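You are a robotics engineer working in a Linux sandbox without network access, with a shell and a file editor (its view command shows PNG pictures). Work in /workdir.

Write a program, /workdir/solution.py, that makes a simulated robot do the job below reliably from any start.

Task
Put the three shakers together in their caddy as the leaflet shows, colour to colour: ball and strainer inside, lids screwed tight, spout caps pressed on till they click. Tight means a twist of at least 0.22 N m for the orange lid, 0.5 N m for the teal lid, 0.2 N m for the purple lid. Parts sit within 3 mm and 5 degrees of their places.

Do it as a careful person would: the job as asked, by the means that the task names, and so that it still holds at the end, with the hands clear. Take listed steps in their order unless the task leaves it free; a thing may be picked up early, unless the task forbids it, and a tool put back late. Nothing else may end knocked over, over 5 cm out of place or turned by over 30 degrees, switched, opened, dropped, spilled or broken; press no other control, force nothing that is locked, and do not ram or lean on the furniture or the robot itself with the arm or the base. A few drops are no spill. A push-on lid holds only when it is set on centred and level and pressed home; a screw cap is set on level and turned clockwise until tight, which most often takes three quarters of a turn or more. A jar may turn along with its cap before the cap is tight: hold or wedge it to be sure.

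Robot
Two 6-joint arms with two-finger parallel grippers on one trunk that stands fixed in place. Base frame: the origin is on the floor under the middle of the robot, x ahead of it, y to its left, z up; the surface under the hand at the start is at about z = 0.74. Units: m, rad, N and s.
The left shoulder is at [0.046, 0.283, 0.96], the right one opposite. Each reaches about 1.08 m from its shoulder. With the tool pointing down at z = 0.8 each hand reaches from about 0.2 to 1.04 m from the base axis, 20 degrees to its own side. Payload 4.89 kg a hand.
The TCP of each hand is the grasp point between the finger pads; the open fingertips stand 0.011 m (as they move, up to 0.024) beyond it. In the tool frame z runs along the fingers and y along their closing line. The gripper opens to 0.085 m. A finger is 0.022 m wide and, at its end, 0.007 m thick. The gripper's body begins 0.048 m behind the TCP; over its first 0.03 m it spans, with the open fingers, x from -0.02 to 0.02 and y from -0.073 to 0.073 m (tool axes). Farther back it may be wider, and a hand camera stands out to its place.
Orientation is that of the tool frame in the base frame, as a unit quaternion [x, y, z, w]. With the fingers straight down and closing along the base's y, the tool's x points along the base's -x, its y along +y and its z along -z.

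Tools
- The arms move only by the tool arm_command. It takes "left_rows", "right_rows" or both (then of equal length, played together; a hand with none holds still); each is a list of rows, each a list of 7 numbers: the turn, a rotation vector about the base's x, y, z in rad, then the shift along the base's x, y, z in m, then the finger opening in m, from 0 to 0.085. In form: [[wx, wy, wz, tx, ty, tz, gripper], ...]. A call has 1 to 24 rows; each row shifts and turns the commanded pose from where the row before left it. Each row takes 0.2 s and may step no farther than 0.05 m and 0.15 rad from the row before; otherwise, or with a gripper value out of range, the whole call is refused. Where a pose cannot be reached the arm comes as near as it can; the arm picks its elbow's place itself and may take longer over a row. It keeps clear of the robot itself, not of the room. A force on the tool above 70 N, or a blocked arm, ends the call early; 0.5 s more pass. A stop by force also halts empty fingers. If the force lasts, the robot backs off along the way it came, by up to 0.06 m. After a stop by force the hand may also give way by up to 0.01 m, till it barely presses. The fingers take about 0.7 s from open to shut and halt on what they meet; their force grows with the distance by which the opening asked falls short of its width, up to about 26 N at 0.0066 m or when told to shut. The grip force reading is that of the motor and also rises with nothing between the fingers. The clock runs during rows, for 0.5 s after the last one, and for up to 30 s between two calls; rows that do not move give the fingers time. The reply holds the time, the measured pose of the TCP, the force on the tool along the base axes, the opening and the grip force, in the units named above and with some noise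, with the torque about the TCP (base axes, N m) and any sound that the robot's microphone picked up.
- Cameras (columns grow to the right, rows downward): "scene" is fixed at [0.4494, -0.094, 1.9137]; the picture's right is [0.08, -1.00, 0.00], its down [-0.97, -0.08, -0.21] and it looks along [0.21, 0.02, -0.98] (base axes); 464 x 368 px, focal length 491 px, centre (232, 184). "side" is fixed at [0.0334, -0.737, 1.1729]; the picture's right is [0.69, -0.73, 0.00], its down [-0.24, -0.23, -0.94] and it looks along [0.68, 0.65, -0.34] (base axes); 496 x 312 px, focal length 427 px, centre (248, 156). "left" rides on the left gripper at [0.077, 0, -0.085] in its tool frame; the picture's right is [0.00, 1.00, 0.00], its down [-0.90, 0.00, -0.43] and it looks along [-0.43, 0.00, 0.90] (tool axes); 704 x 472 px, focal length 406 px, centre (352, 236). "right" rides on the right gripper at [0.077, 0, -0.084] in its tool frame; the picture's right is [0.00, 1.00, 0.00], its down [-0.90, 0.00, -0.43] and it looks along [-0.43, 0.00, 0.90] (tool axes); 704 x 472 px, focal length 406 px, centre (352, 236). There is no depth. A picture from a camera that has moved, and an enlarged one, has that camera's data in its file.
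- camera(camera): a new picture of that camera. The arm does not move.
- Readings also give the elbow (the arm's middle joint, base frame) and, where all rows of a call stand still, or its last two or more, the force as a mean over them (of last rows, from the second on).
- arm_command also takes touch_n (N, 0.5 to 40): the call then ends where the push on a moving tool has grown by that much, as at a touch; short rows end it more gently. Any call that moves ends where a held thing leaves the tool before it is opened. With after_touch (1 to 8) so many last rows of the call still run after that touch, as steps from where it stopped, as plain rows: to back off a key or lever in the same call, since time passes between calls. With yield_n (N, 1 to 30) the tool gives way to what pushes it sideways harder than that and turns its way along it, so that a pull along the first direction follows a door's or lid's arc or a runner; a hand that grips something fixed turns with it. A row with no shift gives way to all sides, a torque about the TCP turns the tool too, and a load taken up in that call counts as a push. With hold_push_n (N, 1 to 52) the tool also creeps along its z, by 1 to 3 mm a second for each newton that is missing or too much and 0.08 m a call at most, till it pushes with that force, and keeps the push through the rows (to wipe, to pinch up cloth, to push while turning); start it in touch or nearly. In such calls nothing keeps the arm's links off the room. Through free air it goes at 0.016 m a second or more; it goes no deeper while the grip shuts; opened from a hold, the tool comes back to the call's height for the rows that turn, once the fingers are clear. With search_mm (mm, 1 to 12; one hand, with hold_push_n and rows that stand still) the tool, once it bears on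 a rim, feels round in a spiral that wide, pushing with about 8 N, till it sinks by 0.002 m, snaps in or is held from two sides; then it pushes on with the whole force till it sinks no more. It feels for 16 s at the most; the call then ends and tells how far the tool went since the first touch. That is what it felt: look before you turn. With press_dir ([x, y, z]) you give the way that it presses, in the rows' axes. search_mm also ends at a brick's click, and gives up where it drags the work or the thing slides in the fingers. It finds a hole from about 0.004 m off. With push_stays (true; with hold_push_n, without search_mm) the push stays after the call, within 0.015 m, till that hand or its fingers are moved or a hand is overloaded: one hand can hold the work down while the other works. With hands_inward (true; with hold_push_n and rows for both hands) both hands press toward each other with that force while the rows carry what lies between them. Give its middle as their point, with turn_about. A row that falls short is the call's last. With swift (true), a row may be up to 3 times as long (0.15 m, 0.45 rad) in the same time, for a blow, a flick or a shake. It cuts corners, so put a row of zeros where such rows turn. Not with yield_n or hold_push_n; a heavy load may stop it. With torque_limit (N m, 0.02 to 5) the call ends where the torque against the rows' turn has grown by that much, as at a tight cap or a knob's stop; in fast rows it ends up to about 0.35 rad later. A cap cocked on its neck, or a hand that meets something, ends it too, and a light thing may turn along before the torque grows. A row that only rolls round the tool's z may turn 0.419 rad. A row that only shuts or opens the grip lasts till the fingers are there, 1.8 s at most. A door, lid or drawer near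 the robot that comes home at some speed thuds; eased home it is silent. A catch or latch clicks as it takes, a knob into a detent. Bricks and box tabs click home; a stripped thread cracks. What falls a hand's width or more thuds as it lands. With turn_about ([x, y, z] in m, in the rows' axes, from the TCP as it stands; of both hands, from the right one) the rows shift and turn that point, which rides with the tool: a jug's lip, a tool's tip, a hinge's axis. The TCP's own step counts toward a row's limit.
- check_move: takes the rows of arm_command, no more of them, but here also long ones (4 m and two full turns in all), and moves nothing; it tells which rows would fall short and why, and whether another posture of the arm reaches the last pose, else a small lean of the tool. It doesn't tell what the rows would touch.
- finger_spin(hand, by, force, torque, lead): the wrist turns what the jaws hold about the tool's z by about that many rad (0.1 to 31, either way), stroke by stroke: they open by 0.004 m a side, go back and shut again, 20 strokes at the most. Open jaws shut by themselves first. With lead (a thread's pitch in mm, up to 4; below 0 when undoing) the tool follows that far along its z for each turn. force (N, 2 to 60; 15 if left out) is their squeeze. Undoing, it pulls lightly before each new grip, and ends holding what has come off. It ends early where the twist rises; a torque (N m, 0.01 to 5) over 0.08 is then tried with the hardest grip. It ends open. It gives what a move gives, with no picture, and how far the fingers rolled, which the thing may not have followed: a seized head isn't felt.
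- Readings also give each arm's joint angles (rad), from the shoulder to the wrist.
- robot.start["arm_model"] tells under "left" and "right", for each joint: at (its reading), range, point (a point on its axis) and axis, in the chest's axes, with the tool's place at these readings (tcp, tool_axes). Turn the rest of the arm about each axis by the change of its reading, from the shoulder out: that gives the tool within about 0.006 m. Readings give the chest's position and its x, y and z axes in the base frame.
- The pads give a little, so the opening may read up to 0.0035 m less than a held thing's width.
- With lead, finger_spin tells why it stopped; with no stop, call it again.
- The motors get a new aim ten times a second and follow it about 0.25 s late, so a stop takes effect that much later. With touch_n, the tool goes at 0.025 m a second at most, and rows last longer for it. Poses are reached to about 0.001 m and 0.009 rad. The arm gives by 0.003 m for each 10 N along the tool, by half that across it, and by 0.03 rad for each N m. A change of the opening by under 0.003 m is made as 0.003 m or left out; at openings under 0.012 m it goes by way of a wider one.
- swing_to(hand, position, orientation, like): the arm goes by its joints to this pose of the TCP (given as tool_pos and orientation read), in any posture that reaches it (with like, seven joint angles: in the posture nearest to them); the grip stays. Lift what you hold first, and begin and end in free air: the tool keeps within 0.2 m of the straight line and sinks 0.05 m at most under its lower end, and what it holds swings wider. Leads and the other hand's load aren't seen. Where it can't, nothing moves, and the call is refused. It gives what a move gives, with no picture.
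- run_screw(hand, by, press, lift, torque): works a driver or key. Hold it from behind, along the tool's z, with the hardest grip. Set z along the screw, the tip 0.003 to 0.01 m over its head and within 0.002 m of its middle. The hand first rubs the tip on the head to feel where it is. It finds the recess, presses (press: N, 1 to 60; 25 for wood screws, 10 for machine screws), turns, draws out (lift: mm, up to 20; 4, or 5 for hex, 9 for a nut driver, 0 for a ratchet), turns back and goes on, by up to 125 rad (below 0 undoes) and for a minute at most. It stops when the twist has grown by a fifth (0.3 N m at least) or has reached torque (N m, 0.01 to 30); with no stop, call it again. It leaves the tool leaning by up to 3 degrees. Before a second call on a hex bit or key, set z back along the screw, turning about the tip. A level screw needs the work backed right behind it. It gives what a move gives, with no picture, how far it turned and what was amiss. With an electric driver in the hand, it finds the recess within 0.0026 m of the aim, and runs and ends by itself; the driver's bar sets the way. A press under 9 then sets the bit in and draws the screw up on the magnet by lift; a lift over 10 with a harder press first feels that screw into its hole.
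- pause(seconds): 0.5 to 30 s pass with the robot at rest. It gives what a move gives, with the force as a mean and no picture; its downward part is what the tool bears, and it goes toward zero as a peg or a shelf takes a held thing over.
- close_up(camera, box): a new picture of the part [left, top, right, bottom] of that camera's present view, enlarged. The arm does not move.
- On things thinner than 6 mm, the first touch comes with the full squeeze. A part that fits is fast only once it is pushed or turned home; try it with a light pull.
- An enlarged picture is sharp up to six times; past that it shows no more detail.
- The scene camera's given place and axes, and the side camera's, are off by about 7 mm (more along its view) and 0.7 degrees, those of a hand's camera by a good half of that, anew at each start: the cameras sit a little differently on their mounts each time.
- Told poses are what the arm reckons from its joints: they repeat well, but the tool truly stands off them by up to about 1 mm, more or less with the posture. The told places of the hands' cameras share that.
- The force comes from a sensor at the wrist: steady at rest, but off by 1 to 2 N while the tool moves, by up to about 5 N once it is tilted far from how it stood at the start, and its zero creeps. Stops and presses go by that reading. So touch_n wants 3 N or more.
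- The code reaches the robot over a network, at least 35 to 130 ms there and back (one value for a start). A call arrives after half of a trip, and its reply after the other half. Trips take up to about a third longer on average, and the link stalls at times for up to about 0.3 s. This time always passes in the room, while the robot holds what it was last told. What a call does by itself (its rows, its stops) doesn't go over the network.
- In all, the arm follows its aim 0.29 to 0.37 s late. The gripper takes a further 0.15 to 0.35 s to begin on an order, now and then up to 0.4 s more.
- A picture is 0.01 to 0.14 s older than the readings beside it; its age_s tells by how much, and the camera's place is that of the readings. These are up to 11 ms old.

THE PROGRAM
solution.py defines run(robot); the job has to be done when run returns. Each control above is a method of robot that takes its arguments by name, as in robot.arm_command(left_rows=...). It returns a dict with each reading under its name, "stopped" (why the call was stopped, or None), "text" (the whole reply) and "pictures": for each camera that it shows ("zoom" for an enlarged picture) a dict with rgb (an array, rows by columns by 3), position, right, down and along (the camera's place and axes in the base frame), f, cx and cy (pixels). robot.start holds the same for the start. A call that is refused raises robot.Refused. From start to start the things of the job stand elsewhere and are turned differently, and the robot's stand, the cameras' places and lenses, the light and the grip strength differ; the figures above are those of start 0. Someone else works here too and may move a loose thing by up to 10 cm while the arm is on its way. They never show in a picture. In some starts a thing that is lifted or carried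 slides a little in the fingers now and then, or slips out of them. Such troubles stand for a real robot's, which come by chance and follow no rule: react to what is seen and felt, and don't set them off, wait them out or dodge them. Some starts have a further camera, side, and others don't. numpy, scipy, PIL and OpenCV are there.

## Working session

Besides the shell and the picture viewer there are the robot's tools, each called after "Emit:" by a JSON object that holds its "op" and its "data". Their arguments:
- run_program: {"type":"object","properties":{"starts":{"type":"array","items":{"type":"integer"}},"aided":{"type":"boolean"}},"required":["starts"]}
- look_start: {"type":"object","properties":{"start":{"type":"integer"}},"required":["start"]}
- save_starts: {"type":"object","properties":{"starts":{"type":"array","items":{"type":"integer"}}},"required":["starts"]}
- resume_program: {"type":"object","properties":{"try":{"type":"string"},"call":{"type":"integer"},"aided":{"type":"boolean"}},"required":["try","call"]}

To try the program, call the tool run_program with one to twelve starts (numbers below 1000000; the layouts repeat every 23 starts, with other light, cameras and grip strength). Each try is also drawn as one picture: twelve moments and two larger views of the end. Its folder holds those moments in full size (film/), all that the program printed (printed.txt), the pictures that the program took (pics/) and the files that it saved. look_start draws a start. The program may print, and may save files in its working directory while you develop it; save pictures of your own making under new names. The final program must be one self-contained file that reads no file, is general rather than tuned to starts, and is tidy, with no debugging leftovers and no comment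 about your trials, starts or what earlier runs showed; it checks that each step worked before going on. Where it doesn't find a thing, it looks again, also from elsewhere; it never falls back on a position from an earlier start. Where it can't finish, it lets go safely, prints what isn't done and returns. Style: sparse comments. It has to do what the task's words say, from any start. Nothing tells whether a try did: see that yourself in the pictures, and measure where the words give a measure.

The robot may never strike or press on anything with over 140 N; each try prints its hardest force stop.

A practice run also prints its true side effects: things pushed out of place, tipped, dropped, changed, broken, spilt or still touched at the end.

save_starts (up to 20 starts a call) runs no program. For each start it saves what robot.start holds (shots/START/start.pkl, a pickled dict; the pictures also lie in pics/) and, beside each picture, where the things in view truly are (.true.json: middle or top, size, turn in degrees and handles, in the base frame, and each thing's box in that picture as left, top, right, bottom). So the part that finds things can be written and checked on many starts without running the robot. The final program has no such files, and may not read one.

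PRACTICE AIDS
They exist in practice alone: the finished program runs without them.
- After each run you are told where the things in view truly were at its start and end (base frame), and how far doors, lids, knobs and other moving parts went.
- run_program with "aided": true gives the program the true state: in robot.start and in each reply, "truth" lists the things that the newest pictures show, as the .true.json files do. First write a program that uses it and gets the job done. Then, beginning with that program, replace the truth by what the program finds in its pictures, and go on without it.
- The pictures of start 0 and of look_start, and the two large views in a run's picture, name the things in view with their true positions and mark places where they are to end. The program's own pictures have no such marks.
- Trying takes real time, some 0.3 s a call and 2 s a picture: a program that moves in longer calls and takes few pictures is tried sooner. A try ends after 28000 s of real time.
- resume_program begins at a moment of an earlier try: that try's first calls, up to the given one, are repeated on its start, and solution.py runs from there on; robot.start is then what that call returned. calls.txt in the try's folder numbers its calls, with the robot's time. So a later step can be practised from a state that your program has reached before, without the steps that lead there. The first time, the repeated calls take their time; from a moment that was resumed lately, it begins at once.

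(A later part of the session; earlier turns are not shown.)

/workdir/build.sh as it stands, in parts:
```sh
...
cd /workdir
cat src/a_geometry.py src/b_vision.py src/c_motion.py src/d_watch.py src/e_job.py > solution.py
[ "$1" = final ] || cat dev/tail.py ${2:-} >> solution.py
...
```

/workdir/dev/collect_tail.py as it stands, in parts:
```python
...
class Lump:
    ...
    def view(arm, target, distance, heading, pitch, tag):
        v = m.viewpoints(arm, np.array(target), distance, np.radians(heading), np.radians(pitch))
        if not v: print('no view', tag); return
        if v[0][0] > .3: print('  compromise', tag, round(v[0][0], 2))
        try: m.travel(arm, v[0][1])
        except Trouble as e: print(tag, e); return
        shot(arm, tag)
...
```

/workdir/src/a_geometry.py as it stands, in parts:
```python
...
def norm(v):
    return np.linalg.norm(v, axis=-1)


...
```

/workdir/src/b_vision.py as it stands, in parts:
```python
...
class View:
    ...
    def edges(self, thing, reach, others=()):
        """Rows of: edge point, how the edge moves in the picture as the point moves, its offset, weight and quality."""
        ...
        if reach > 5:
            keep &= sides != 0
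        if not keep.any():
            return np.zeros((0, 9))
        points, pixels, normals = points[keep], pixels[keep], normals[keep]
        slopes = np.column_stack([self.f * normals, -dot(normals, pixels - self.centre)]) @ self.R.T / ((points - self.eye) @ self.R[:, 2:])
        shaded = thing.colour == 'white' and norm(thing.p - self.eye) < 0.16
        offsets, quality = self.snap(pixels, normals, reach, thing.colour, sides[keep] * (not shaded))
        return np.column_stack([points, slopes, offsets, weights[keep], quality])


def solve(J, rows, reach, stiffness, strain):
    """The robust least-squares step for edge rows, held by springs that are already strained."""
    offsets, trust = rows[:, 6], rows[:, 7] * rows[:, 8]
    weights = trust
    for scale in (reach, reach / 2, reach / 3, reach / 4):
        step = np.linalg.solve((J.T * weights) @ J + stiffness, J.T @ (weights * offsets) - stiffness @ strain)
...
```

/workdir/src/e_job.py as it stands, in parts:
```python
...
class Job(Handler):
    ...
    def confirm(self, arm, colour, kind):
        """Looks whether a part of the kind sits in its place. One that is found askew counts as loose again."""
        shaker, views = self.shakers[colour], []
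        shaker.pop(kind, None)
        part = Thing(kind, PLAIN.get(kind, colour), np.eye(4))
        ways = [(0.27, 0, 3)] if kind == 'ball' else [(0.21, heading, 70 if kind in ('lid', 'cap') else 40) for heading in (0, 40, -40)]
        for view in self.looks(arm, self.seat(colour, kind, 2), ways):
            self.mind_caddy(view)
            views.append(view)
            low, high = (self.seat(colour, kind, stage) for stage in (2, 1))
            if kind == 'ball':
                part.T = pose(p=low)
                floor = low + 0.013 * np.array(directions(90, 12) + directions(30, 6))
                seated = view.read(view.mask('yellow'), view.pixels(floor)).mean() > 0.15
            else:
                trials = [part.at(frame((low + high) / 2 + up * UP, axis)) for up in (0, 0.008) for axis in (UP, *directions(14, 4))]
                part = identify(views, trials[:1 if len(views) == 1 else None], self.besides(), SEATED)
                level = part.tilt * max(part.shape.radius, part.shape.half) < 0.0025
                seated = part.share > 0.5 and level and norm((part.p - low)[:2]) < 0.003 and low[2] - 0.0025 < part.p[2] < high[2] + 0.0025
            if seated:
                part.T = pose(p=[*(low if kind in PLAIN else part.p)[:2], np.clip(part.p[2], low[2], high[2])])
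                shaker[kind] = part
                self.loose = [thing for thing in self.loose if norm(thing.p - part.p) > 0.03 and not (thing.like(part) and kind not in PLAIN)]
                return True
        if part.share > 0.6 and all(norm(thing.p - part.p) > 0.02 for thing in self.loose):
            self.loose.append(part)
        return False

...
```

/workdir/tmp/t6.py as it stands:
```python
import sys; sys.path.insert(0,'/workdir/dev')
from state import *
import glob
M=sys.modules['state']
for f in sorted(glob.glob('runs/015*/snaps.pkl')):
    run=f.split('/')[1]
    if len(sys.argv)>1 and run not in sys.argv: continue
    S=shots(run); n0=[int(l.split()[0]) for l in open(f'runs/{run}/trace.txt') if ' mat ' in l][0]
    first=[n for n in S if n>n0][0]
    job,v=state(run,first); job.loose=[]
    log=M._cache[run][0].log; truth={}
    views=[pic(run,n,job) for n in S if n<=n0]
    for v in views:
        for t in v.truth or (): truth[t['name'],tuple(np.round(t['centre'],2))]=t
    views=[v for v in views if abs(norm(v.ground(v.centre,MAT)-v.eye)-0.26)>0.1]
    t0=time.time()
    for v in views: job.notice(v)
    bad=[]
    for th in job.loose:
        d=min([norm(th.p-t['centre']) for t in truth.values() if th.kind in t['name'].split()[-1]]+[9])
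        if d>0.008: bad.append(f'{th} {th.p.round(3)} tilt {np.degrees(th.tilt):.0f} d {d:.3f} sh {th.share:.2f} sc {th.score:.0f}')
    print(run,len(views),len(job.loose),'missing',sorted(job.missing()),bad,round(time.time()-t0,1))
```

View /workdir/tmp/a.png

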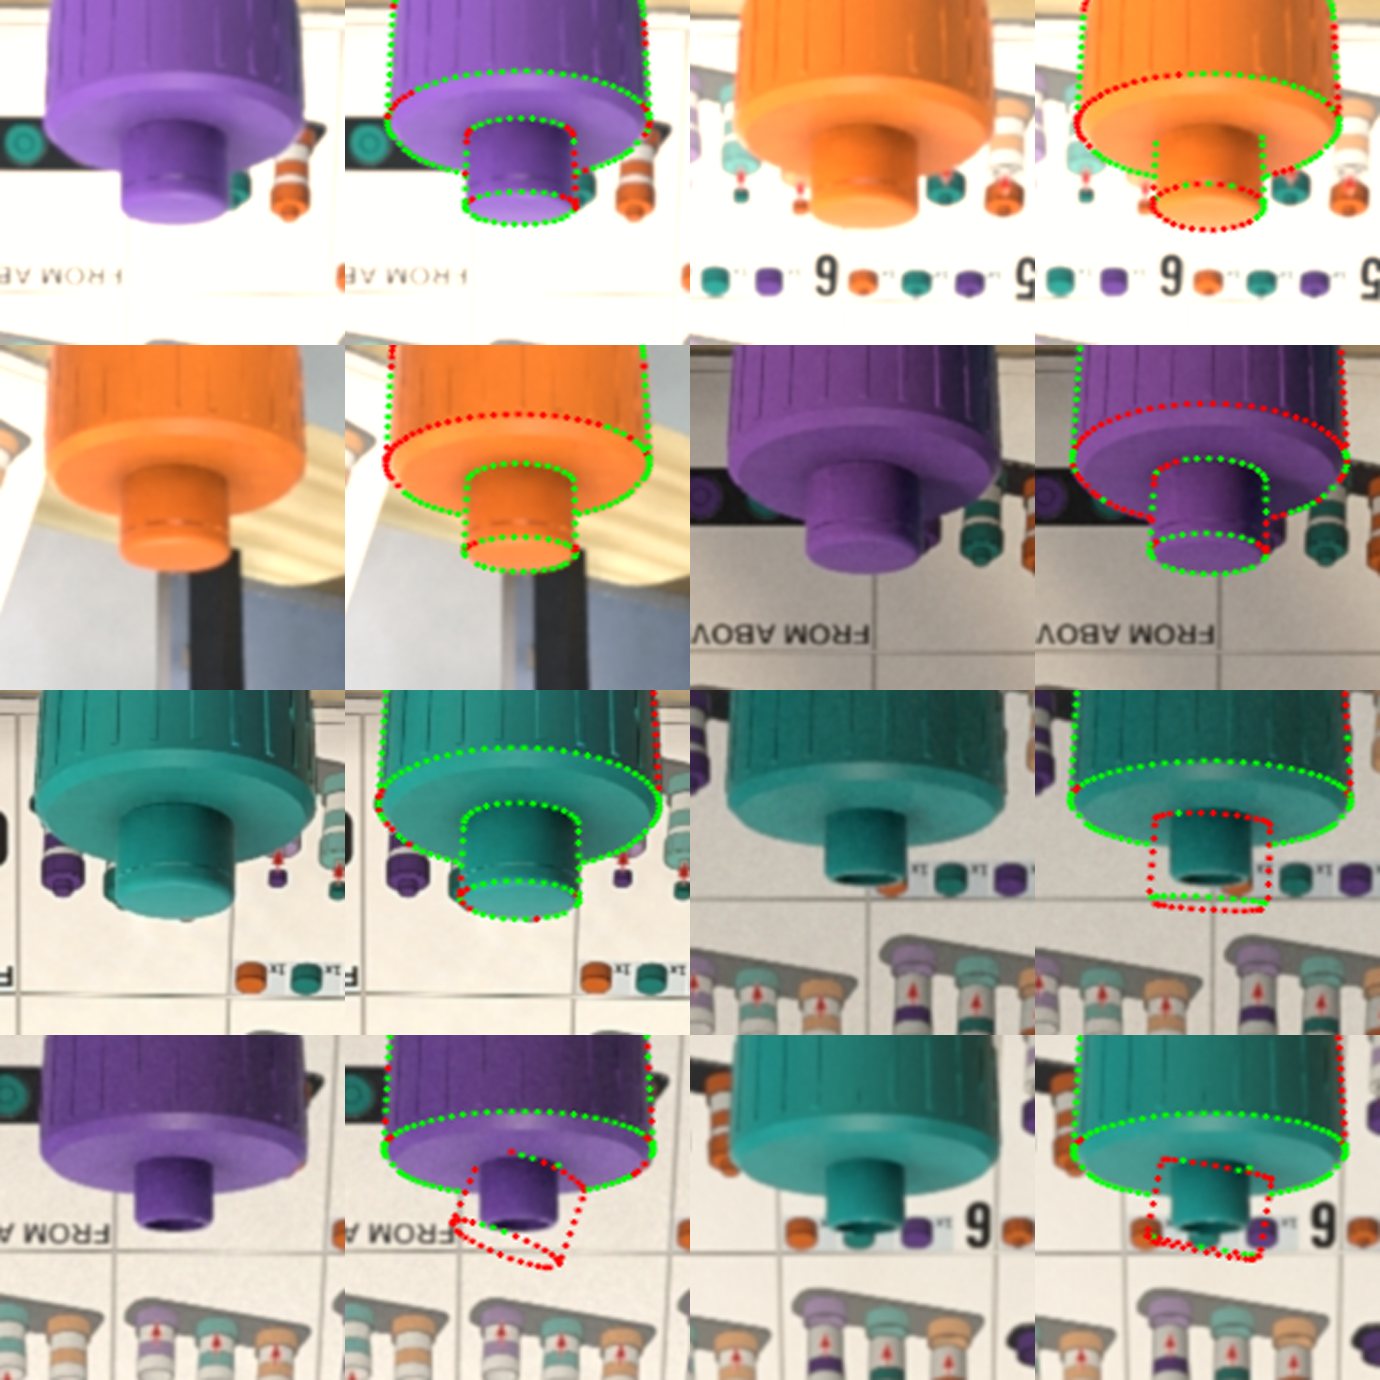

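```bash
cd /workdir && python - <<'E'
import sys; sys.path.insert(0,'tmp'); from sub import sub
sub('src/b_vision.py',("""        return np.column_stack([points, slopes, offsets, weights[keep], quality])
""",'''        return np.column_stack([points, slopes, offsets, weights[keep], quality])

    def shows_knob(self, strainer):
        """Whether the inner edges of a strainer show; its outer ones look like the rim of a bare cup."""
        rows = self.edges(strainer, 2)
        rows = rows[norm(np.cross(rows[:, :3] - strainer.p, strainer.axis)) < 0.021]
        return rows[:, 7] @ (rows[:, 8] * np.exp(-0.5 * (rows[:, 6] / 0.8) ** 2)) > 0.23 * (rows[:, 7].sum() + 3)
'''))
sub('src/e_job.py',("""                seated = part.share > 0.5 and level and norm(""","""                seen = part.share > 0.45 and view.shows_knob(part) if kind == 'strainer' else part.share > 0.5
                seated = seen and level and norm("""))
E
./build.sh; (python tmp/t8.py 0 > tmp/o0.txt 2>&1 &  python tmp/t8.py 1 > tmp/o1.txt 2>&1; wait); cut -c1-60 tmp/o0.txt tmp/o1.txt; python tmp/t6.py | cut -c1-150
```

```text
1583 solution.py
('cup', 'cup') 18 18.0 [0.64 0.71 0.79] [0. 0. 0. 0. 0.] 0
('cup', 'strainer') 18 0.0 [0.22 0.31 0.45] [0.01 0.01 0.04 
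('strainer', 'strainer') 14 14.0 [0.51 0.65 0.81] [0.33 0.39
('lid', 'lid') 14 14.0 [0.71 0.77 0.85] [0.49 0.56 0.71 0.78
('lid', 'cap') 14 0.0 [0.32 0.45 0.5 ] [0.21 0.22 0.42 0.47 
('cap', 'cap') 14 14.0 [0.61 0.77 0.81] [0.23 0.28 0.67 0.72
016_start20 569 cap cap False 0.33 [ 0.1  0.3 -1.1] 6
('cup', 'cup') 15 15.0 [0.69 0.75 0.82] [0. 0. 0. 0. 0.] 0
('cup', 'strainer') 15 0.0 [0.26 0.36 0.51] [0.01 0.01 0.04 
('strainer', 'strainer') 15 15.0 [0.56 0.69 0.86] [0.33 0.43
('lid', 'lid') 15 15.0 [0.57 0.81 0.86] [0.45 0.49 0.68 0.78
('lid', 'cap') 15 0.0 [0.25 0.4  0.53] [0.19 0.23 0.34 0.45 
('cap', 'cap') 15 14.0 [0.33 0.77 0.81] [0.3  0.37 0.66 0.74
015_start0 5 15 missing [] [] 5.0
015_start1 5 15 missing [] [] 4.5
015_start10 5 15 missing [] [] 4.3
015_start11 5 14 missing [('lid', 'purple', 0)] ['yellow ball [ 0.619 -0.178  0.756] tilt 0 d 0.008 sh 0.87 sc 17', 'yellow ball [ 0.812 -0.123  0.756
015_start21 5 14 missing [('cap', 'teal', 0)] [] 5.2
015_start3 5 15 missing [] ['orange cap [ 0.602 -0.476  0.751] tilt 2 d 0.008 sh 0.88 sc 20'] 5.7
015_start4 5 15 missing [] ['yellow ball [ 0.59  -0.453  0.761] tilt 0 d 0.008 sh 0.87 sc 17'] 5.2
015_start5 5 14 missing [('lid', 'orange', 0)] ['yellow ball [ 0.733 -0.12   0.757] tilt 0 d 0.008 sh 0.75 sc 12'] 5.3
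015_start6 5 16 missing [('cup', 'teal', 0)] ['teal cap [0.867 0.266 0.757] tilt 53 d 0.579 sh 0.59 sc 6', 'teal cap [0.926 0.273 0.757] tilt 11 d 0.6
015_start7 5 15 missing [] ['yellow ball [ 0.663 -0.216  0.757] tilt 0 d 0.009 sh 0.86 sc 17', 'orange cap [ 0.53  -0.39   0.751] tilt 2 d 0.009 sh 0.
015_start8 5 15 missing [] ['yellow ball [ 0.795 -0.409  0.759] tilt 0 d 0.008 sh 0.81 sc 12', 'yellow ball [ 0.584 -0.431  0.758] tilt 0 d 0.008 sh 0
015_start9 5 15 missing [] [] 4.5
```

Emit:
{"op": "run_program", "data": {"starts": [22,249,251,230,239,240,241,232,233,234,235,236]}}

```text
start 22: the program ran to its end; ended at 980 s after 556 calls; force stops 0; side effects: none; picture: runs/021_start22/film.png
truly, at the start (base frame, m): shaker caddy middle [0.595, -0.12, 0.766], turned -90.0 degrees; orange shaker cup middle [0.814, 0.2, 0.795], turned -115.0 degrees; mixing ball middle [0.46, -0.441, 0.755], turned 116.0 degrees; white strainer middle [0.516, 0.074, 0.759], turned -177.0 degrees; teal shaker cup middle [0.691, 0.307, 0.803], turned -36.0 degrees; mixing ball middle [0.456, -0.34, 0.755], turned 28.0 degrees; white strainer middle [0.461, 0.174, 0.756], turned -12.0 degrees; purple shaker cup middle [0.506, 0.36, 0.795], turned -74.0 degrees; mixing ball middle [0.601, -0.568, 0.755], turned 103.0 degrees; white strainer middle [0.631, 0.413, 0.751], turned -96.0 degrees; orange lid middle [0.709, -0.578, 0.767], turned 97.0 degrees; orange spout cap middle [0.649, -0.347, 0.757], turned 161.0 degrees; teal lid middle [0.803, -0.42, 0.762], turned -102.0 degrees; teal spout cap middle [0.508, -0.529, 0.757], turned 35.0 degrees; purple lid middle [0.505, -0.182, 0.77], turned -81.0 degrees; purple spout cap middle [0.394, -0.215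, 0.749], turned -53.0 degrees
truly, at the end (base frame, m): shaker caddy middle [0.596, -0.121, 0.766], turned -90.0 degrees; orange shaker cup middle [0.597, -0.025, 0.809], turned 84.0 degrees; mixing ball middle [0.598, -0.127, 0.773], turned -29.0 degrees; white strainer middle [0.595, -0.218, 0.867], turned 74.0 degrees; teal shaker cup middle [0.596, -0.121, 0.809], turned 156.0 degrees; mixing ball middle [0.598, -0.031, 0.773], turned -122.0 degrees; white strainer middle [0.597, -0.025, 0.867], turned -125.0 degrees; purple shaker cup middle [0.595, -0.217, 0.809], turned 149.0 degrees; mixing ball middle [0.596, -0.223, 0.773], turned 40.0 degrees; white strainer middle [0.595, -0.121, 0.867], turned 113.0 degrees; orange lid middle [0.597, -0.025, 0.874], turned 152.0 degrees; orange spout cap middle [0.597, -0.025, 0.893], turned 159.0 degrees; teal lid middle [0.596, -0.121, 0.875], turned -66.0 degrees; teal spout cap middle [0.596, -0.121, 0.893], turned 53.0 degrees; purple lid middle [0.595, -0.217, 0.874], turned -70.0 degrees; purple spout cap middle [0.595, -0.217, 0.893], turned -89.0 degrees
the fingers missed the purple cap
the purple cap is not where it was
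orange shaker: done, lid tight at 0.91 N m
teal shaker: done, lid tight at 0.90 N m
purple shaker: done, lid tight at 0.59 N m
[sim 980 s, calls 557, pictures 120, real 1220 s, cpu 80 s]

start 249: the program ran to its end; ended at 168 s after 82 calls; force stops 0; side effects: none; picture: runs/021_start249/film.png
truly, at the start (base frame, m): shaker caddy middle [0.695, -0.12, 0.766], turned -90.0 degrees; orange shaker cup middle [0.582, 0.287, 0.803], turned 150.0 degrees; mixing ball middle [0.751, -0.299, 0.763], turned 145.0 degrees; white strainer middle [0.761, 0.372, 0.751], turned -103.0 degrees; teal shaker cup middle [0.751, 0.275, 0.803], turned 77.0 degrees; mixing ball middle [0.561, -0.252, 0.755], turned -72.0 degrees; white strainer middle [0.862, 0.184, 0.755], turned 14.0 degrees; purple shaker cup middle [0.784, -0.124, 0.803], turned 172.0 degrees; mixing ball middle [0.584, -0.374, 0.763], turned -113.0 degrees; white strainer middle [0.577, 0.113, 0.759], turned -153.0 degrees; orange lid middle [0.642, -0.564, 0.768], turned 81.0 degrees; orange spout cap middle [0.448, -0.249, 0.749], turned -140.0 degrees; teal lid middle [0.762, -0.386, 0.77], turned 6.0 degrees; teal spout cap middle [0.603, -0.14, 0.757], turned -175.0 degrees; purple lid middle [0.848, -0.56, 0.767], turned -162.0 degrees; purple spout cap middle [0.609, -0.202, 0.757], turned 45.0 degrees
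truly, at the end (base frame, m): shaker caddy middle [0.695, -0.12, 0.766], turned -90.0 degrees; orange shaker cup middle [0.696, -0.025, 0.809], turned 131.0 degrees; mixing ball middle [0.751, -0.299, 0.763], turned 145.0 degrees; white strainer middle [0.761, 0.372, 0.751], turned -103.0 degrees; teal shaker cup middle [0.695, -0.121, 0.809], turned 25.0 degrees; mixing ball middle [0.561, -0.252, 0.755], turned -72.0 degrees; white strainer middle [0.862, 0.184, 0.755], turned 14.0 degrees; purple shaker cup middle [0.78, -0.14, 0.803], turned 128.0 degrees; mixing ball middle [0.584, -0.374, 0.763], turned -113.0 degrees; white strainer middle [0.577, 0.113, 0.759], turned -153.0 degrees; orange lid middle [0.642, -0.564, 0.768], turned 81.0 degrees; orange spout cap middle [0.448, -0.249, 0.749], turned -140.0 degrees; teal lid middle [0.762, -0.386, 0.77], turned 6.0 degrees; teal spout cap middle [0.603, -0.14, 0.757], turned -175.0 degrees; purple lid middle [0.848, -0.56, 0.767], turned -162.0 degrees; purple spout cap middle [0.609, -0.202, 0.757], turned 45.0 degrees
the right arm stopped in row 7 (right hand): the held thing left the tool; the commanded pose is now the measured one
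Traceback (most recent call last):
  File "solution.py", line 1579, in run
    try: main(rec)
         ~~~~^^^^^
  File "solution.py", line 1486, in run
    job.work()
    ~~~~~~~~^^
  File "solution.py", line 1472, in work
    misses += self.attempt(self.add, step, colours) is False
              ~~~~~~~~~~~~^^^^^^^^^^^^^^^^^^^^^^^^^
  File "solution.py", line 1456, in attempt
    return action(*arguments)
  File "solution.py", line 1533, in g
    r = f(self, *a, **k)
  File "solution.py", line 1314, in add
    if any([self.confirm(self.hands(colour)[0], colour, kind) for colour in colours]):
                         ~~~~~~~~~~^^^^^^^^
  File "solution.py", line 1217, in hands
    return (self.right, self.left) if self.right.reaches(self.seat(colour, 'lid', 0) + 0.02 * UP) else (self.left, self.right)
                                                         ~~~~~~~~~^^^^^^^^^^^^^^^^^^
  File "solution.py", line 1206, in seat
    under = shaker[{'cup': 'well', 'cap': 'lid'}.get(kind, 'cup')]
            ~~~~~~^^^^^^^^^^^^^^^^^^^^^^^^^^^^^^^^^^^^^^^^^^^^^^^^
KeyError: 'cup'

[sim 168 s, calls 83, pictures 26, real 196 s, cpu 25 s]

start 251: the program ran to its end; ended at 1561 s after 788 calls; force stops 0; side effects: none; picture: runs/021_start251/film.png
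truly, at the start (base frame, m): shaker caddy middle [0.645, -0.12, 0.766], turned -90.0 degrees; orange shaker cup middle [0.561, -0.054, 0.803], turned -95.0 degrees; mixing ball middle [0.496, -0.162, 0.755], turned -147.0 degrees; white strainer middle [0.469, 0.004, 0.751], turned 38.0 degrees; teal shaker cup middle [0.887, 0.118, 0.765], turned 83.0 degrees; mixing ball middle [0.557, -0.185, 0.763], turned -178.0 degrees; white strainer middle [0.954, 0.255, 0.752], turned 180.0 degrees; purple shaker cup middle [0.537, 0.156, 0.803], turned -44.0 degrees; mixing ball middle [0.757, -0.602, 0.755], turned 107.0 degrees; white strainer middle [0.712, 0.252, 0.759], turned 26.0 degrees; orange lid middle [0.503, -0.416, 0.767], turned 35.0 degrees; orange spout cap middle [0.59, -0.582, 0.749], turned -82.0 degrees; teal lid middle [0.769, -0.523, 0.77], turned -57.0 degrees; teal spout cap middle [0.37, -0.511, 0.749], turned -79.0 degrees; purple lid middle [0.743, -0.366, 0.77], turned -134.0 degrees; purple spout cap middle [0.483, -0.223, 0.749], turned 46.0 degrees
truly, at the end (base frame, m): shaker caddy middle [0.645, -0.12, 0.766], turned -90.0 degrees; orange shaker cup middle [0.646, -0.025, 0.809], turned -56.0 degrees; mixing ball middle [0.646, -0.025, 0.773], turned -170.0 degrees; white strainer middle [0.646, -0.217, 0.867], turned -60.0 degrees; teal shaker cup middle [0.646, -0.12, 0.809], turned -139.0 degrees; mixing ball middle [0.647, -0.119, 0.773], turned 13.0 degrees; white strainer middle [0.954, 0.255, 0.752], turned 180.0 degrees; purple shaker cup middle [0.646, -0.216, 0.809], turned -159.0 degrees; mixing ball middle [0.643, -0.219, 0.773], turned 18.0 degrees; white strainer middle [0.646, -0.12, 0.867], turned -109.0 degrees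; orange lid middle [0.503, -0.416, 0.767], turned 36.0 degrees; orange spout cap middle [0.59, -0.582, 0.749], turned -82.0 degrees; teal lid middle [0.646, -0.12, 0.875], turned -14.0 degrees; teal spout cap middle [0.646, -0.12, 0.893], turned -66.0 degrees; purple lid middle [0.646, -0.216, 0.874], turned -104.0 degrees; purple spout cap middle [0.646, -0.216, 0.893], turned 8.0 degrees
there is no room to grasp the teal cup
the white strainer has moved
the white strainer has moved
the white strainer has moved
the white strainer has moved
the white strainer has moved
the white strainer has moved
the white strainer has moved
the white strainer has moved
the white strainer has moved
the white strainer has moved
the white strainer has moved
the white strainer has moved
the white strainer has moved
the white strainer has moved
the white strainer has moved
the white strainer has moved
the fingers missed the purple cap
orange shaker: not done: strainer, lid, twist, cap, click
teal shaker: done, lid tight at 0.89 N m
purple shaker: done, lid tight at 0.71 N m
[sim 1560 s, calls 789, pictures 229, real 1528 s, cpu 187 s]

start 230: the program ran to its end; ended at 1096 s after 591 calls; force stops 0; side effects: none; picture: runs/021_start230/film.png
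truly, at the start (base frame, m): shaker caddy middle [0.745, -0.02, 0.766], turned -90.0 degrees; orange shaker cup middle [0.482, 0.203, 0.795], turned 119.0 degrees; mixing ball middle [0.835, -0.497, 0.755], turned 114.0 degrees; white strainer middle [0.637, -0.037, 0.759], turned 31.0 degrees; teal shaker cup middle [0.786, 0.51, 0.795], turned -52.0 degrees; mixing ball middle [0.817, -0.291, 0.763], turned -113.0 degrees; white strainer middle [0.632, 0.363, 0.759], turned 97.0 degrees; purple shaker cup middle [0.795, 0.199, 0.803], turned 39.0 degrees; mixing ball middle [0.608, -0.406, 0.755], turned -179.0 degrees; white strainer middle [0.631, 0.16, 0.759], turned 94.0 degrees; orange lid middle [0.878, -0.419, 0.77], turned -23.0 degrees; orange spout cap middle [0.7, -0.436, 0.757], turned -141.0 degrees; teal lid middle [0.92, -0.329, 0.767], turned -15.0 degrees; teal spout cap middle [0.576, -0.279, 0.749], turned 180.0 degrees; purple lid middle [0.605, -0.188, 0.767], turned 40.0 degrees; purple spout cap middle [0.827, -0.029, 0.757], turned -156.0 degrees
truly, at the end (base frame, m): shaker caddy middle [0.747, -0.021, 0.766], turned -90.0 degrees; orange shaker cup middle [0.748, 0.073, 0.809], turned 24.0 degrees; mixing ball middle [0.752, -0.026, 0.773], turned -8.0 degrees; white strainer middle [0.748, 0.073, 0.867], turned -93.0 degrees; teal shaker cup middle [0.748, -0.021, 0.809], turned 163.0 degrees; mixing ball middle [0.749, -0.122, 0.773], turned 147.0 degrees; white strainer middle [0.747, -0.117, 0.867], turned 50.0 degrees; purple shaker cup middle [0.747, -0.117, 0.809], turned -11.0 degrees; mixing ball middle [0.75, 0.067, 0.773], turned 84.0 degrees; white strainer middle [0.748, -0.022, 0.867], turned 10.0 degrees; orange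 lid middle [0.748, 0.073, 0.874], turned 66.0 degrees; orange spout cap middle [0.748, 0.073, 0.893], turned -136.0 degrees; teal lid middle [0.748, -0.021, 0.875], turned 63.0 degrees; teal spout cap middle [0.748, -0.021, 0.893], turned 166.0 degrees; purple lid middle [0.747, -0.117, 0.874], turned 115.0 degrees; purple spout cap middle [0.747, -0.117, 0.893], turned 78.0 degrees
orange shaker: done, lid tight at 0.67 N m
teal shaker: done, lid tight at 0.89 N m
purple shaker: done, lid tight at 0.73 N m
[sim 1096 s, calls 592, pictures 127, real 1325 s, cpu 85 s]

start 239: the program ran to its end; ended at 1048 s after 592 calls; force stops 0; side effects: none; picture: runs/021_start239/film.png
truly, at the start (base frame, m): shaker caddy middle [0.595, 0.03, 0.766], turned -90.0 degrees; orange shaker cup middle [0.508, 0.536, 0.795], turned 48.0 degrees; mixing ball middle [0.44, -0.15, 0.755], turned -44.0 degrees; white strainer middle [0.863, 0.396, 0.751], turned 28.0 degrees; teal shaker cup middle [0.813, 0.511, 0.795], turned -56.0 degrees; mixing ball middle [0.495, 0.06, 0.763], turned -160.0 degrees; white strainer middle [0.598, 0.257, 0.759], turned 150.0 degrees; purple shaker cup middle [0.84, 0.292, 0.766], turned -86.0 degrees; mixing ball middle [0.741, -0.098, 0.763], turned 129.0 degrees; white strainer middle [0.506, 0.251, 0.759], turned 175.0 degrees; orange lid middle [0.683, -0.412, 0.768], turned 26.0 degrees; orange spout cap middle [0.572, -0.451, 0.749], turned -65.0 degrees; teal lid middle [0.722, -0.264, 0.77], turned 110.0 degrees; teal spout cap middle [0.714, -0.04, 0.757], turned 117.0 degrees; purple lid middle [0.451, -0.074, 0.767], turned 92.0 degrees; purple spout cap middle [0.647, -0.321, 0.757], turned 94.0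 degrees
truly, at the end (base frame, m): shaker caddy middle [0.596, 0.031, 0.766], turned -90.0 degrees; orange shaker cup middle [0.597, 0.125, 0.809], turned -110.0 degrees; mixing ball middle [0.598, 0.126, 0.773], turned 124.0 degrees; teal shaker cup middle [0.597, 0.031, 0.809], turned 121.0 degrees; mixing ball middle [0.597, -0.057, 0.773], turned 96.0 degrees; white strainer middle [0.596, -0.062, 0.867], turned 20.0 degrees; purple shaker cup middle [0.596, -0.063, 0.809], turned -93.0 degrees; mixing ball middle [0.6, 0.03, 0.773], turned -25.0 degrees; white strainer middle [0.597, 0.031, 0.867], turned 50.0 degrees; orange lid middle [0.597, 0.125, 0.874], turned 60.0 degrees; orange spout cap middle [0.597, 0.125, 0.893], turned -66.0 degrees; teal lid middle [0.597, 0.031, 0.875], turned 136.0 degrees; teal spout cap middle [0.597, 0.031, 0.893], turned 65.0 degrees; purple lid middle [0.596, -0.063, 0.874], turned 58.0 degrees; purple spout cap middle [0.596, -0.063, 0.893], turned 85.0 degrees
the fingers missed the white strainer
orange shaker: done, lid tight at 0.61 N m
teal shaker: done, lid tight at 0.89 N m
purple shaker: done, lid tight at 0.73 N m
[sim 1048 s, calls 593, pictures 125, real 1222 s, cpu 96 s]

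start 240: the program ran to its end; ended at 147 s after 74 calls; force stops 0; side effects: none; picture: runs/021_start240/film.png
truly, at the start (base frame, m): shaker caddy middle [0.595, -0.17, 0.766], turned -90.0 degrees; orange shaker cup middle [0.391, -0.029, 0.766], turned 89.0 degrees; mixing ball middle [0.611, -0.489, 0.767], turned -179.0 degrees; white strainer middle [0.677, 0.137, 0.759], turned 41.0 degrees; teal shaker cup middle [0.595, 0.022, 0.803], turned 132.0 degrees; mixing ball middle [0.48, -0.201, 0.763], turned 105.0 degrees; white strainer middle [0.676, 0.266, 0.758], turned 79.0 degrees; purple shaker cup middle [0.688, -0.018, 0.803], turned 88.0 degrees; mixing ball middle [0.755, -0.613, 0.755], turned 64.0 degrees; white strainer middle [0.492, 0.133, 0.759], turned 102.0 degrees; orange lid middle [0.46, -0.374, 0.768], turned 6.0 degrees; orange spout cap middle [0.466, -0.598, 0.753], turned 75.0 degrees; teal lid middle [0.456, -0.461, 0.767], turned -80.0 degrees; teal spout cap middle [0.666, -0.257, 0.757], turned 21.0 degrees; purple lid middle [0.644, -0.625, 0.767], turned 141.0 degrees; purple spout cap middle [0.51, -0.648, 0.749], turned -176.0 degrees
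truly, at the end (base frame, m): shaker caddy middle [0.595, -0.17, 0.766], turned -90.0 degrees; orange shaker cup middle [0.391, -0.029, 0.766], turned 89.0 degrees; mixing ball middle [0.611, -0.489, 0.767], turned -179.0 degrees; white strainer middle [0.677, 0.137, 0.759], turned 41.0 degrees; teal shaker cup middle [0.595, -0.171, 0.809], turned 171.0 degrees; mixing ball middle [0.48, -0.201, 0.763], turned 105.0 degrees; white strainer middle [0.676, 0.266, 0.758], turned 79.0 degrees; purple shaker cup middle [0.687, -0.017, 0.803], turned 70.0 degrees; mixing ball middle [0.755, -0.613, 0.755], turned 64.0 degrees; white strainer middle [0.492, 0.133, 0.759], turned 102.0 degrees; orange lid middle [0.46, -0.374, 0.768], turned 6.0 degrees; orange spout cap middle [0.466, -0.598, 0.753], turned 75.0 degrees; teal lid middle [0.456, -0.461, 0.767], turned -80.0 degrees; teal spout cap middle [0.666, -0.257, 0.757], turned 21.0 degrees; purple lid middle [0.644, -0.625, 0.767], turned 141.0 degrees; purple spout cap middle [0.51, -0.648, 0.749], turned -176.0 degrees
the left arm stopped in row 5 (left hand): the held thing left the tool; the commanded pose is now the measured one
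Traceback (most recent call last):
  File "solution.py", line 1579, in run
    try: main(rec)
         ~~~~^^^^^
  File "solution.py", line 1486, in run
    job.work()
    ~~~~~~~~^^
  File "solution.py", line 1472, in work
    misses += self.attempt(self.add, step, colours) is False
              ~~~~~~~~~~~~^^^^^^^^^^^^^^^^^^^^^^^^^
  File "solution.py", line 1456, in attempt
    return action(*arguments)
  File "solution.py", line 1533, in g
    r = f(self, *a, **k)
  File "solution.py", line 1314, in add
    if any([self.confirm(self.hands(colour)[0], colour, kind) for colour in colours]):
                         ~~~~~~~~~~^^^^^^^^
  File "solution.py", line 1217, in hands
    return (self.right, self.left) if self.right.reaches(self.seat(colour, 'lid', 0) + 0.02 * UP) else (self.left, self.right)
                                                         ~~~~~~~~~^^^^^^^^^^^^^^^^^^
  File "solution.py", line 1206, in seat
    under = shaker[{'cup': 'well', 'cap': 'lid'}.get(kind, 'cup')]
            ~~~~~~^^^^^^^^^^^^^^^^^^^^^^^^^^^^^^^^^^^^^^^^^^^^^^^^
KeyError: 'cup'

[sim 147 s, calls 75, pictures 26, real 166 s, cpu 25 s]

start 241: the program ran to its end; ended at 175 s after 85 calls; force stops 0; side effects: none; picture: runs/021_start241/film.png
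truly, at the start (base frame, m): shaker caddy middle [0.695, -0.02, 0.766], turned -90.0 degrees; orange shaker cup middle [0.734, 0.261, 0.803], turned 83.0 degrees; mixing ball middle [0.6, -0.396, 0.763], turned -45.0 degrees; white strainer middle [0.568, 0.08, 0.757], turned 24.0 degrees; teal shaker cup middle [0.788, 0.344, 0.803], turned 93.0 degrees; mixing ball middle [0.616, -0.174, 0.763], turned 104.0 degrees; white strainer middle [0.664, 0.355, 0.759], turned -142.0 degrees; purple shaker cup middle [0.738, 0.494, 0.795], turned 176.0 degrees; mixing ball middle [0.806, -0.119, 0.763], turned 52.0 degrees; white strainer middle [0.576, 0.155, 0.759], turned 178.0 degrees; orange lid middle [0.826, -0.453, 0.768], turned -127.0 degrees; orange spout cap middle [0.61, -0.106, 0.757], turned 69.0 degrees; teal lid middle [0.788, -0.225, 0.77], turned -90.0 degrees; teal spout cap middle [0.556, -0.227, 0.753], turned 81.0 degrees; purple lid middle [0.681, -0.527, 0.762], turned -72.0 degrees; purple spout cap middle [0.448, -0.187, 0.749], turned 53.0 degrees
truly, at the end (base frame, m): shaker caddy middle [0.695, -0.02, 0.766], turned -90.0 degrees; orange shaker cup middle [0.734, 0.261, 0.803], turned 83.0 degrees; mixing ball middle [0.6, -0.396, 0.763], turned -45.0 degrees; white strainer middle [0.568, 0.08, 0.757], turned 24.0 degrees; teal shaker cup middle [0.788, 0.344, 0.803], turned 93.0 degrees; mixing ball middle [0.616, -0.174, 0.763], turned 104.0 degrees; white strainer middle [0.664, 0.355, 0.759], turned -142.0 degrees; purple shaker cup middle [0.767, 0.151, 0.803], turned 167.0 degrees; mixing ball middle [0.806, -0.119, 0.763], turned 52.0 degrees; white strainer middle [0.576, 0.155, 0.759], turned 178.0 degrees; orange lid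 middle [0.826, -0.453, 0.768], turned -127.0 degrees; orange spout cap middle [0.61, -0.106, 0.757], turned 69.0 degrees; teal lid middle [0.788, -0.225, 0.77], turned -90.0 degrees; teal spout cap middle [0.556, -0.227, 0.753], turned 81.0 degrees; purple lid middle [0.681, -0.527, 0.762], turned -72.0 degrees; purple spout cap middle [0.448, -0.187, 0.749], turned 53.0 degrees
the left arm stopped in row 14 (left hand): the held thing left the tool; the commanded pose is now the measured one
Traceback (most recent call last):
  File "solution.py", line 1579, in run
    try: main(rec)
         ~~~~^^^^^
  File "solution.py", line 1486, in run
    job.work()
    ~~~~~~~~^^
  File "solution.py", line 1472, in work
    misses += self.attempt(self.add, step, colours) is False
              ~~~~~~~~~~~~^^^^^^^^^^^^^^^^^^^^^^^^^
  File "solution.py", line 1456, in attempt
    return action(*arguments)
  File "solution.py", line 1533, in g
    r = f(self, *a, **k)
  File "solution.py", line 1314, in add
    if any([self.confirm(self.hands(colour)[0], colour, kind) for colour in colours]):
                         ~~~~~~~~~~^^^^^^^^
  File "solution.py", line 1217, in hands
    return (self.right, self.left) if self.right.reaches(self.seat(colour, 'lid', 0) + 0.02 * UP) else (self.left, self.right)
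                                                         ~~~~~~~~~^^^^^^^^^^^^^^^^^^
  File "solution.py", line 1206, in seat
    under = shaker[{'cup': 'well', 'cap': 'lid'}.get(kind, 'cup')]
            ~~~~~~^^^^^^^^^^^^^^^^^^^^^^^^^^^^^^^^^^^^^^^^^^^^^^^^
KeyError: 'cup'

[sim 175 s, calls 86, pictures 32, real 189 s, cpu 27 s]

start 232: the program ran to its end; ended at 958 s after 549 calls; force stops 0; side effects: none; picture: runs/021_start232/film.png
truly, at the start (base frame, m): shaker caddy middle [0.584, -0.152, 0.766], turned -91.0 degrees; orange shaker cup middle [0.584, 0.24, 0.803], turned 74.0 degrees; mixing ball middle [0.518, -0.389, 0.763], turned -104.0 degrees; white strainer middle [0.525, 0.047, 0.759], turned -55.0 degrees; teal shaker cup middle [0.672, 0.253, 0.803], turned 156.0 degrees; mixing ball middle [0.709, -0.412, 0.763], turned -115.0 degrees; white strainer middle [0.42, -0.027, 0.751], turned -173.0 degrees; purple shaker cup middle [0.658, 0.088, 0.803], turned -53.0 degrees; mixing ball middle [0.63, -0.415, 0.763], turned 120.0 degrees; white strainer middle [0.512, 0.154, 0.759], turned 110.0 degrees; orange lid middle [0.657, -0.49, 0.77], turned -154.0 degrees; orange spout cap middle [0.664, -0.235, 0.757], turned 87.0 degrees; teal lid middle [0.766, -0.52, 0.762], turned -144.0 degrees; teal spout cap middle [0.676, -0.337, 0.757], turned -128.0 degrees; purple lid middle [0.493, -0.661, 0.762], turned -176.0 degrees; purple spout cap middle [0.538, -0.327, 0.757], turned -169.0 degrees
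truly, at the end (base frame, m): shaker caddy middle [0.584, -0.153, 0.766], turned -92.0 degrees; orange shaker cup middle [0.588, -0.057, 0.809], turned -59.0 degrees; mixing ball middle [0.58, -0.255, 0.773], turned 106.0 degrees; white strainer middle [0.582, -0.25, 0.867], turned -161.0 degrees; teal shaker cup middle [0.585, -0.154, 0.809], turned -7.0 degrees; mixing ball middle [0.591, -0.051, 0.773], turned 97.0 degrees; white strainer middle [0.588, -0.056, 0.867], turned 100.0 degrees; purple shaker cup middle [0.582, -0.249, 0.809], turned -170.0 degrees; mixing ball middle [0.585, -0.154, 0.773], turned -7.0 degrees; white strainer middle [0.586, -0.154, 0.867], turned -6.0 degrees; orange lid middle [0.588, -0.057, 0.874], turned -119.0 degrees; orange spout cap middle [0.588, -0.057, 0.893], turned -56.0 degrees; teal lid middle [0.585, -0.154, 0.875], turned -101.0 degrees; teal spout cap middle [0.585, -0.154, 0.893], turned -138.0 degrees; purple lid middle [0.582, -0.249, 0.874], turned -111.0 degrees; purple spout cap middle [0.582, -0.249, 0.893], turned 170.0 degrees
the fingers missed the white strainer
the white strainer is not where it was
orange shaker: done, lid tight at 0.64 N m
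teal shaker: done, lid tight at 0.89 N m
purple shaker: done, lid tight at 0.75 N m
[sim 958 s, calls 550, pictures 119, real 1197 s, cpu 76 s]

start 233: the program ran to its end; ended at 986 s after 542 calls; force stops 0; side effects: none; picture: runs/021_start233/film.png
truly, at the start (base frame, m): shaker caddy middle [0.645, -0.07, 0.766], turned -90.0 degrees; orange shaker cup middle [0.865, 0.284, 0.795], turned -67.0 degrees; mixing ball middle [0.568, -0.421, 0.763], turned -4.0 degrees; white strainer middle [0.476, 0.102, 0.751], turned -115.0 degrees; teal shaker cup middle [0.707, 0.333, 0.803], turned -104.0 degrees; mixing ball middle [0.596, -0.534, 0.755], turned -18.0 degrees; white strainer middle [0.544, -0.024, 0.759], turned -38.0 degrees; purple shaker cup middle [0.746, 0.062, 0.803], turned -76.0 degrees; mixing ball middle [0.509, -0.423, 0.755], turned 96.0 degrees; white strainer middle [0.581, 0.355, 0.759], turned -132.0 degrees; orange lid middle [0.734, -0.499, 0.77], turned 28.0 degrees; orange spout cap middle [0.597, -0.474, 0.757], turned -14.0 degrees; teal lid middle [0.748, -0.267, 0.77], turned 96.0 degrees; teal spout cap middle [0.543, -0.49, 0.757], turned 116.0 degrees; purple lid middle [0.758, -0.362, 0.77], turned 81.0 degrees; purple spout cap middle [0.54, -0.118, 0.757], turned -62.0 degrees
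truly, at the end (base frame, m): shaker caddy middle [0.646, -0.07, 0.766], turned -90.0 degrees; orange shaker cup middle [0.647, 0.024, 0.809], turned 129.0 degrees; mixing ball middle [0.649, -0.071, 0.773], turned -148.0 degrees; white strainer middle [0.647, 0.025, 0.867], turned 141.0 degrees; teal shaker cup middle [0.647, -0.071, 0.809], turned 114.0 degrees; mixing ball middle [0.65, -0.165, 0.773], turned -127.0 degrees; white strainer middle [0.646, -0.072, 0.867], turned -151.0 degrees; purple shaker cup middle [0.647, -0.164, 0.809], turned 137.0 degrees; mixing ball middle [0.648, 0.018, 0.773], turned -36.0 degrees; white strainer middle [0.646, -0.165, 0.867], turned 93.0 degrees; orange lid middle [0.647, 0.024, 0.874], turned 66.0 degrees; orange spout cap middle [0.647, 0.024, 0.893], turned -4.0 degrees; teal lid middle [0.647, -0.071, 0.875], turned 98.0 degrees; teal spout cap middle [0.647, -0.071, 0.893], turned 118.0 degrees; purple lid middle [0.647, -0.164, 0.874], turned 82.0 degrees; purple spout cap middle [0.647, -0.164, 0.893], turned -98.0 degrees
the fingers missed the white strainer
orange shaker: done, lid tight at 0.67 N m
teal shaker: done, lid tight at 0.89 N m
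purple shaker: done, lid tight at 0.85 N m
[sim 986 s, calls 543, pictures 118, real 1182 s, cpu 77 s]

start 234: the program ran to its end; ended at 1066 s after 598 calls; force stops 0; side effects: none; picture: runs/021_start234/film.png
truly, at the start (base frame, m): shaker caddy middle [0.595, -0.07, 0.766], turned -90.0 degrees; orange shaker cup middle [0.637, 0.304, 0.803], turned -15.0 degrees; mixing ball middle [0.676, -0.032, 0.763], turned 133.0 degrees; white strainer middle [0.529, 0.115, 0.759], turned -166.0 degrees; teal shaker cup middle [0.523, 0.436, 0.795], turned 137.0 degrees; mixing ball middle [0.585, -0.451, 0.767], turned -57.0 degrees; white strainer middle [0.477, -0.049, 0.759], turned -126.0 degrees; purple shaker cup middle [0.66, 0.118, 0.803], turned 104.0 degrees; mixing ball middle [0.541, -0.248, 0.763], turned 91.0 degrees; white strainer middle [0.529, 0.31, 0.759], turned 14.0 degrees; orange lid middle [0.734, -0.525, 0.767], turned -171.0 degrees; orange spout cap middle [0.756, -0.394, 0.753], turned -44.0 degrees; teal lid middle [0.688, -0.275, 0.77], turned -90.0 degrees; teal spout cap middle [0.55, -0.355, 0.757], turned 12.0 degrees; purple lid middle [0.397, -0.261, 0.762], turned 88.0 degrees; purple spout cap middle [0.601, -0.241, 0.757], turned 96.0 degrees
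truly, at the end (base frame, m): shaker caddy middle [0.596, -0.07, 0.766], turned -90.0 degrees; orange shaker cup middle [0.597, 0.024, 0.809], turned -153.0 degrees; mixing ball middle [0.602, -0.169, 0.773], turned 35.0 degrees; white strainer middle [0.597, 0.023, 0.867], turned -25.0 degrees; teal shaker cup middle [0.596, -0.07, 0.809], turned -45.0 degrees; mixing ball middle [0.598, -0.076, 0.773], turned 160.0 degrees; white strainer middle [0.596, -0.07, 0.867], turned 131.0 degrees; purple shaker cup middle [0.597, -0.165, 0.809], turned -18.0 degrees; mixing ball middle [0.6, 0.018, 0.773], turned -71.0 degrees; white strainer middle [0.597, -0.165, 0.867], turned -115.0 degrees; orange lid middle [0.597, 0.024, 0.874], turned -127.0 degrees; orange spout cap middle [0.597, 0.024, 0.893], turned -53.0 degrees; teal lid middle [0.596, -0.07, 0.875], turned -95.0 degrees; teal spout cap middle [0.596, -0.07, 0.893], turned 3.0 degrees; purple lid middle [0.597, -0.165, 0.874], turned 98.0 degrees; purple spout cap middle [0.597, -0.165, 0.893], turned 55.0 degrees
the left arm stopped in row 11 (left hand): the held thing left the tool; the commanded pose is now the measured one
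what looked like a white strainer is none
there is no room to grasp the teal lid
orange shaker: done, lid tight at 0.73 N m
teal shaker: done, lid tight at 0.89 N m
purple shaker: done, lid tight at 0.75 N m
[sim 1066 s, calls 599, pictures 138, real 1256 s, cpu 103 s]

start 235: the program ran to its end; ended at 1052 s after 576 calls; force stops 0; side effects: none; picture: runs/021_start235/film.png
truly, at the start (base frame, m): shaker caddy middle [0.695, 0.03, 0.766], turned -90.0 degrees; orange shaker cup middle [0.496, 0.122, 0.766], turned 89.0 degrees; mixing ball middle [0.55, -0.139, 0.755], turned 172.0 degrees; white strainer middle [0.486, 0.208, 0.751], turned 21.0 degrees; teal shaker cup middle [0.789, 0.445, 0.803], turned -90.0 degrees; mixing ball middle [0.728, -0.119, 0.763], turned -17.0 degrees; white strainer middle [0.648, 0.25, 0.759], turned -23.0 degrees; purple shaker cup middle [0.712, 0.444, 0.803], turned 13.0 degrees; mixing ball middle [0.839, -0.331, 0.763], turned -99.0 degrees; white strainer middle [0.752, 0.359, 0.759], turned -74.0 degrees; orange lid middle [0.673, -0.415, 0.768], turned 75.0 degrees; orange spout cap middle [0.838, -0.437, 0.749], turned 153.0 degrees; teal lid middle [0.788, -0.175, 0.77], turned -90.0 degrees; teal spout cap middle [0.565, -0.309, 0.753], turned -163.0 degrees; purple lid middle [0.764, -0.322, 0.77], turned -178.0 degrees; purple spout cap middle [0.564, -0.354, 0.753], turned -61.0 degrees
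truly, at the end (base frame, m): shaker caddy middle [0.697, 0.031, 0.766], turned -90.0 degrees; orange shaker cup middle [0.698, 0.127, 0.809], turned 141.0 degrees; mixing ball middle [0.701, 0.132, 0.773], turned -6.0 degrees; white strainer middle [0.698, 0.126, 0.867], turned -103.0 degrees; teal shaker cup middle [0.697, 0.032, 0.809], turned 74.0 degrees; mixing ball middle [0.699, -0.066, 0.773], turned 96.0 degrees; white strainer middle [0.696, 0.032, 0.867], turned -167.0 degrees; purple shaker cup middle [0.697, -0.064, 0.809], turned -137.0 degrees; mixing ball middle [0.699, 0.038, 0.773], turned 96.0 degrees; white strainer middle [0.697, -0.064, 0.867], turned 141.0 degrees; orange lid middle [0.698, 0.127, 0.874], turned 105.0 degrees; orange spout cap middle [0.698, 0.127, 0.893], turned 156.0 degrees; teal lid middle [0.697, 0.032, 0.875], turned -83.0 degrees; teal spout cap middle [0.697, 0.032, 0.893], turned -175.0 degrees; purple lid middle [0.697, -0.064, 0.874], turned -147.0 degrees; purple spout cap middle [0.697, -0.064, 0.893], turned -109.0 degrees
orange shaker: done, lid tight at 0.63 N m
teal shaker: done, lid tight at 0.90 N m
purple shaker: done, lid tight at 0.75 N m
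[sim 1052 s, calls 577, pictures 123, real 1318 s, cpu 85 s]

start 236: the program ran to its end; ended at 47 s after 28 calls; force stops 0; side effects: none; picture: runs/021_start236/film.png
truly, at the start (base frame, m): shaker caddy middle [0.595, -0.02, 0.766], turned -90.0 degrees; orange shaker cup middle [0.771, 0.238, 0.799], turned 9.0 degrees; mixing ball middle [0.622, -0.205, 0.763], turned -173.0 degrees; white strainer middle [0.614, 0.415, 0.758], turned -55.0 degrees; teal shaker cup middle [0.841, 0.259, 0.795], turned -65.0 degrees; mixing ball middle [0.511, -0.163, 0.763], turned -62.0 degrees; white strainer middle [0.466, 0.224, 0.757], turned 90.0 degrees; purple shaker cup middle [0.693, 0.072, 0.803], turned 83.0 degrees; mixing ball middle [0.613, -0.468, 0.755], turned -66.0 degrees; white strainer middle [0.652, 0.234, 0.759], turned -96.0 degrees; orange lid middle [0.677, -0.339, 0.77], turned -141.0 degrees; orange spout cap middle [0.43, -0.198, 0.749], turned -142.0 degrees; teal lid middle [0.804, -0.48, 0.762], turned -65.0 degrees; teal spout cap middle [0.532, -0.468, 0.753], turned 174.0 degrees; purple lid middle [0.882, -0.359, 0.762], turned 84.0 degrees; purple spout cap middle [0.754, -0.301, 0.754], turned -97.0 degrees
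truly, at the end (base frame, m): shaker caddy middle [0.595, -0.02, 0.766], turned -90.0 degrees; orange shaker cup middle [0.771, 0.238, 0.799], turned 9.0 degrees; mixing ball middle [0.622, -0.205, 0.763], turned -173.0 degrees; white strainer middle [0.614, 0.415, 0.758], turned -55.0 degrees; teal shaker cup middle [0.841, 0.259, 0.795], turned -65.0 degrees; mixing ball middle [0.511, -0.163, 0.763], turned -62.0 degrees; white strainer middle [0.466, 0.224, 0.757], turned 90.0 degrees; purple shaker cup middle [0.693, 0.072, 0.803], turned 83.0 degrees; mixing ball middle [0.613, -0.468, 0.755], turned -66.0 degrees; white strainer middle [0.652, 0.234, 0.759], turned -96.0 degrees; orange lid middle [0.677, -0.339, 0.77], turned -141.0 degrees; orange spout cap middle [0.43, -0.198, 0.749], turned -142.0 degrees; teal lid middle [0.804, -0.48, 0.762], turned -65.0 degrees; teal spout cap middle [0.532, -0.468, 0.753], turned 174.0 degrees; purple lid middle [0.882, -0.359, 0.762], turned 84.0 degrees; purple spout cap middle [0.754, -0.301, 0.754], turned -97.0 degrees
Traceback (most recent call last):
  File "solution.py", line 1579, in run
    try: main(rec)
         ~~~~^^^^^
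  File "solution.py", line 1486, in run
    job.work()
    ~~~~~~~~^^
  File "solution.py", line 1472, in work
    misses += self.attempt(self.add, step, colours) is False
              ~~~~~~~~~~~~^^^^^^^^^^^^^^^^^^^^^^^^^
  File "solution.py", line 1456, in attempt
    return action(*arguments)
  File "solution.py", line 1533, in g
    r = f(self, *a, **k)
  File "solution.py", line 1314, in add
    if any([self.confirm(self.hands(colour)[0], colour, kind) for colour in colours]):
                         ~~~~~~~~~~^^^^^^^^
  File "solution.py", line 1217, in hands
    return (self.right, self.left) if self.right.reaches(self.seat(colour, 'lid', 0) + 0.02 * UP) else (self.left, self.right)
                                                         ~~~~~~~~~^^^^^^^^^^^^^^^^^^
  File "solution.py", line 1206, in seat
    under = shaker[{'cup': 'well', 'cap': 'lid'}.get(kind, 'cup')]
            ~~~~~~^^^^^^^^^^^^^^^^^^^^^^^^^^^^^^^^^^^^^^^^^^^^^^^^
KeyError: 'cup'

[sim 47 s, calls 29, pictures 13, real 61 s, cpu 11 s]
```

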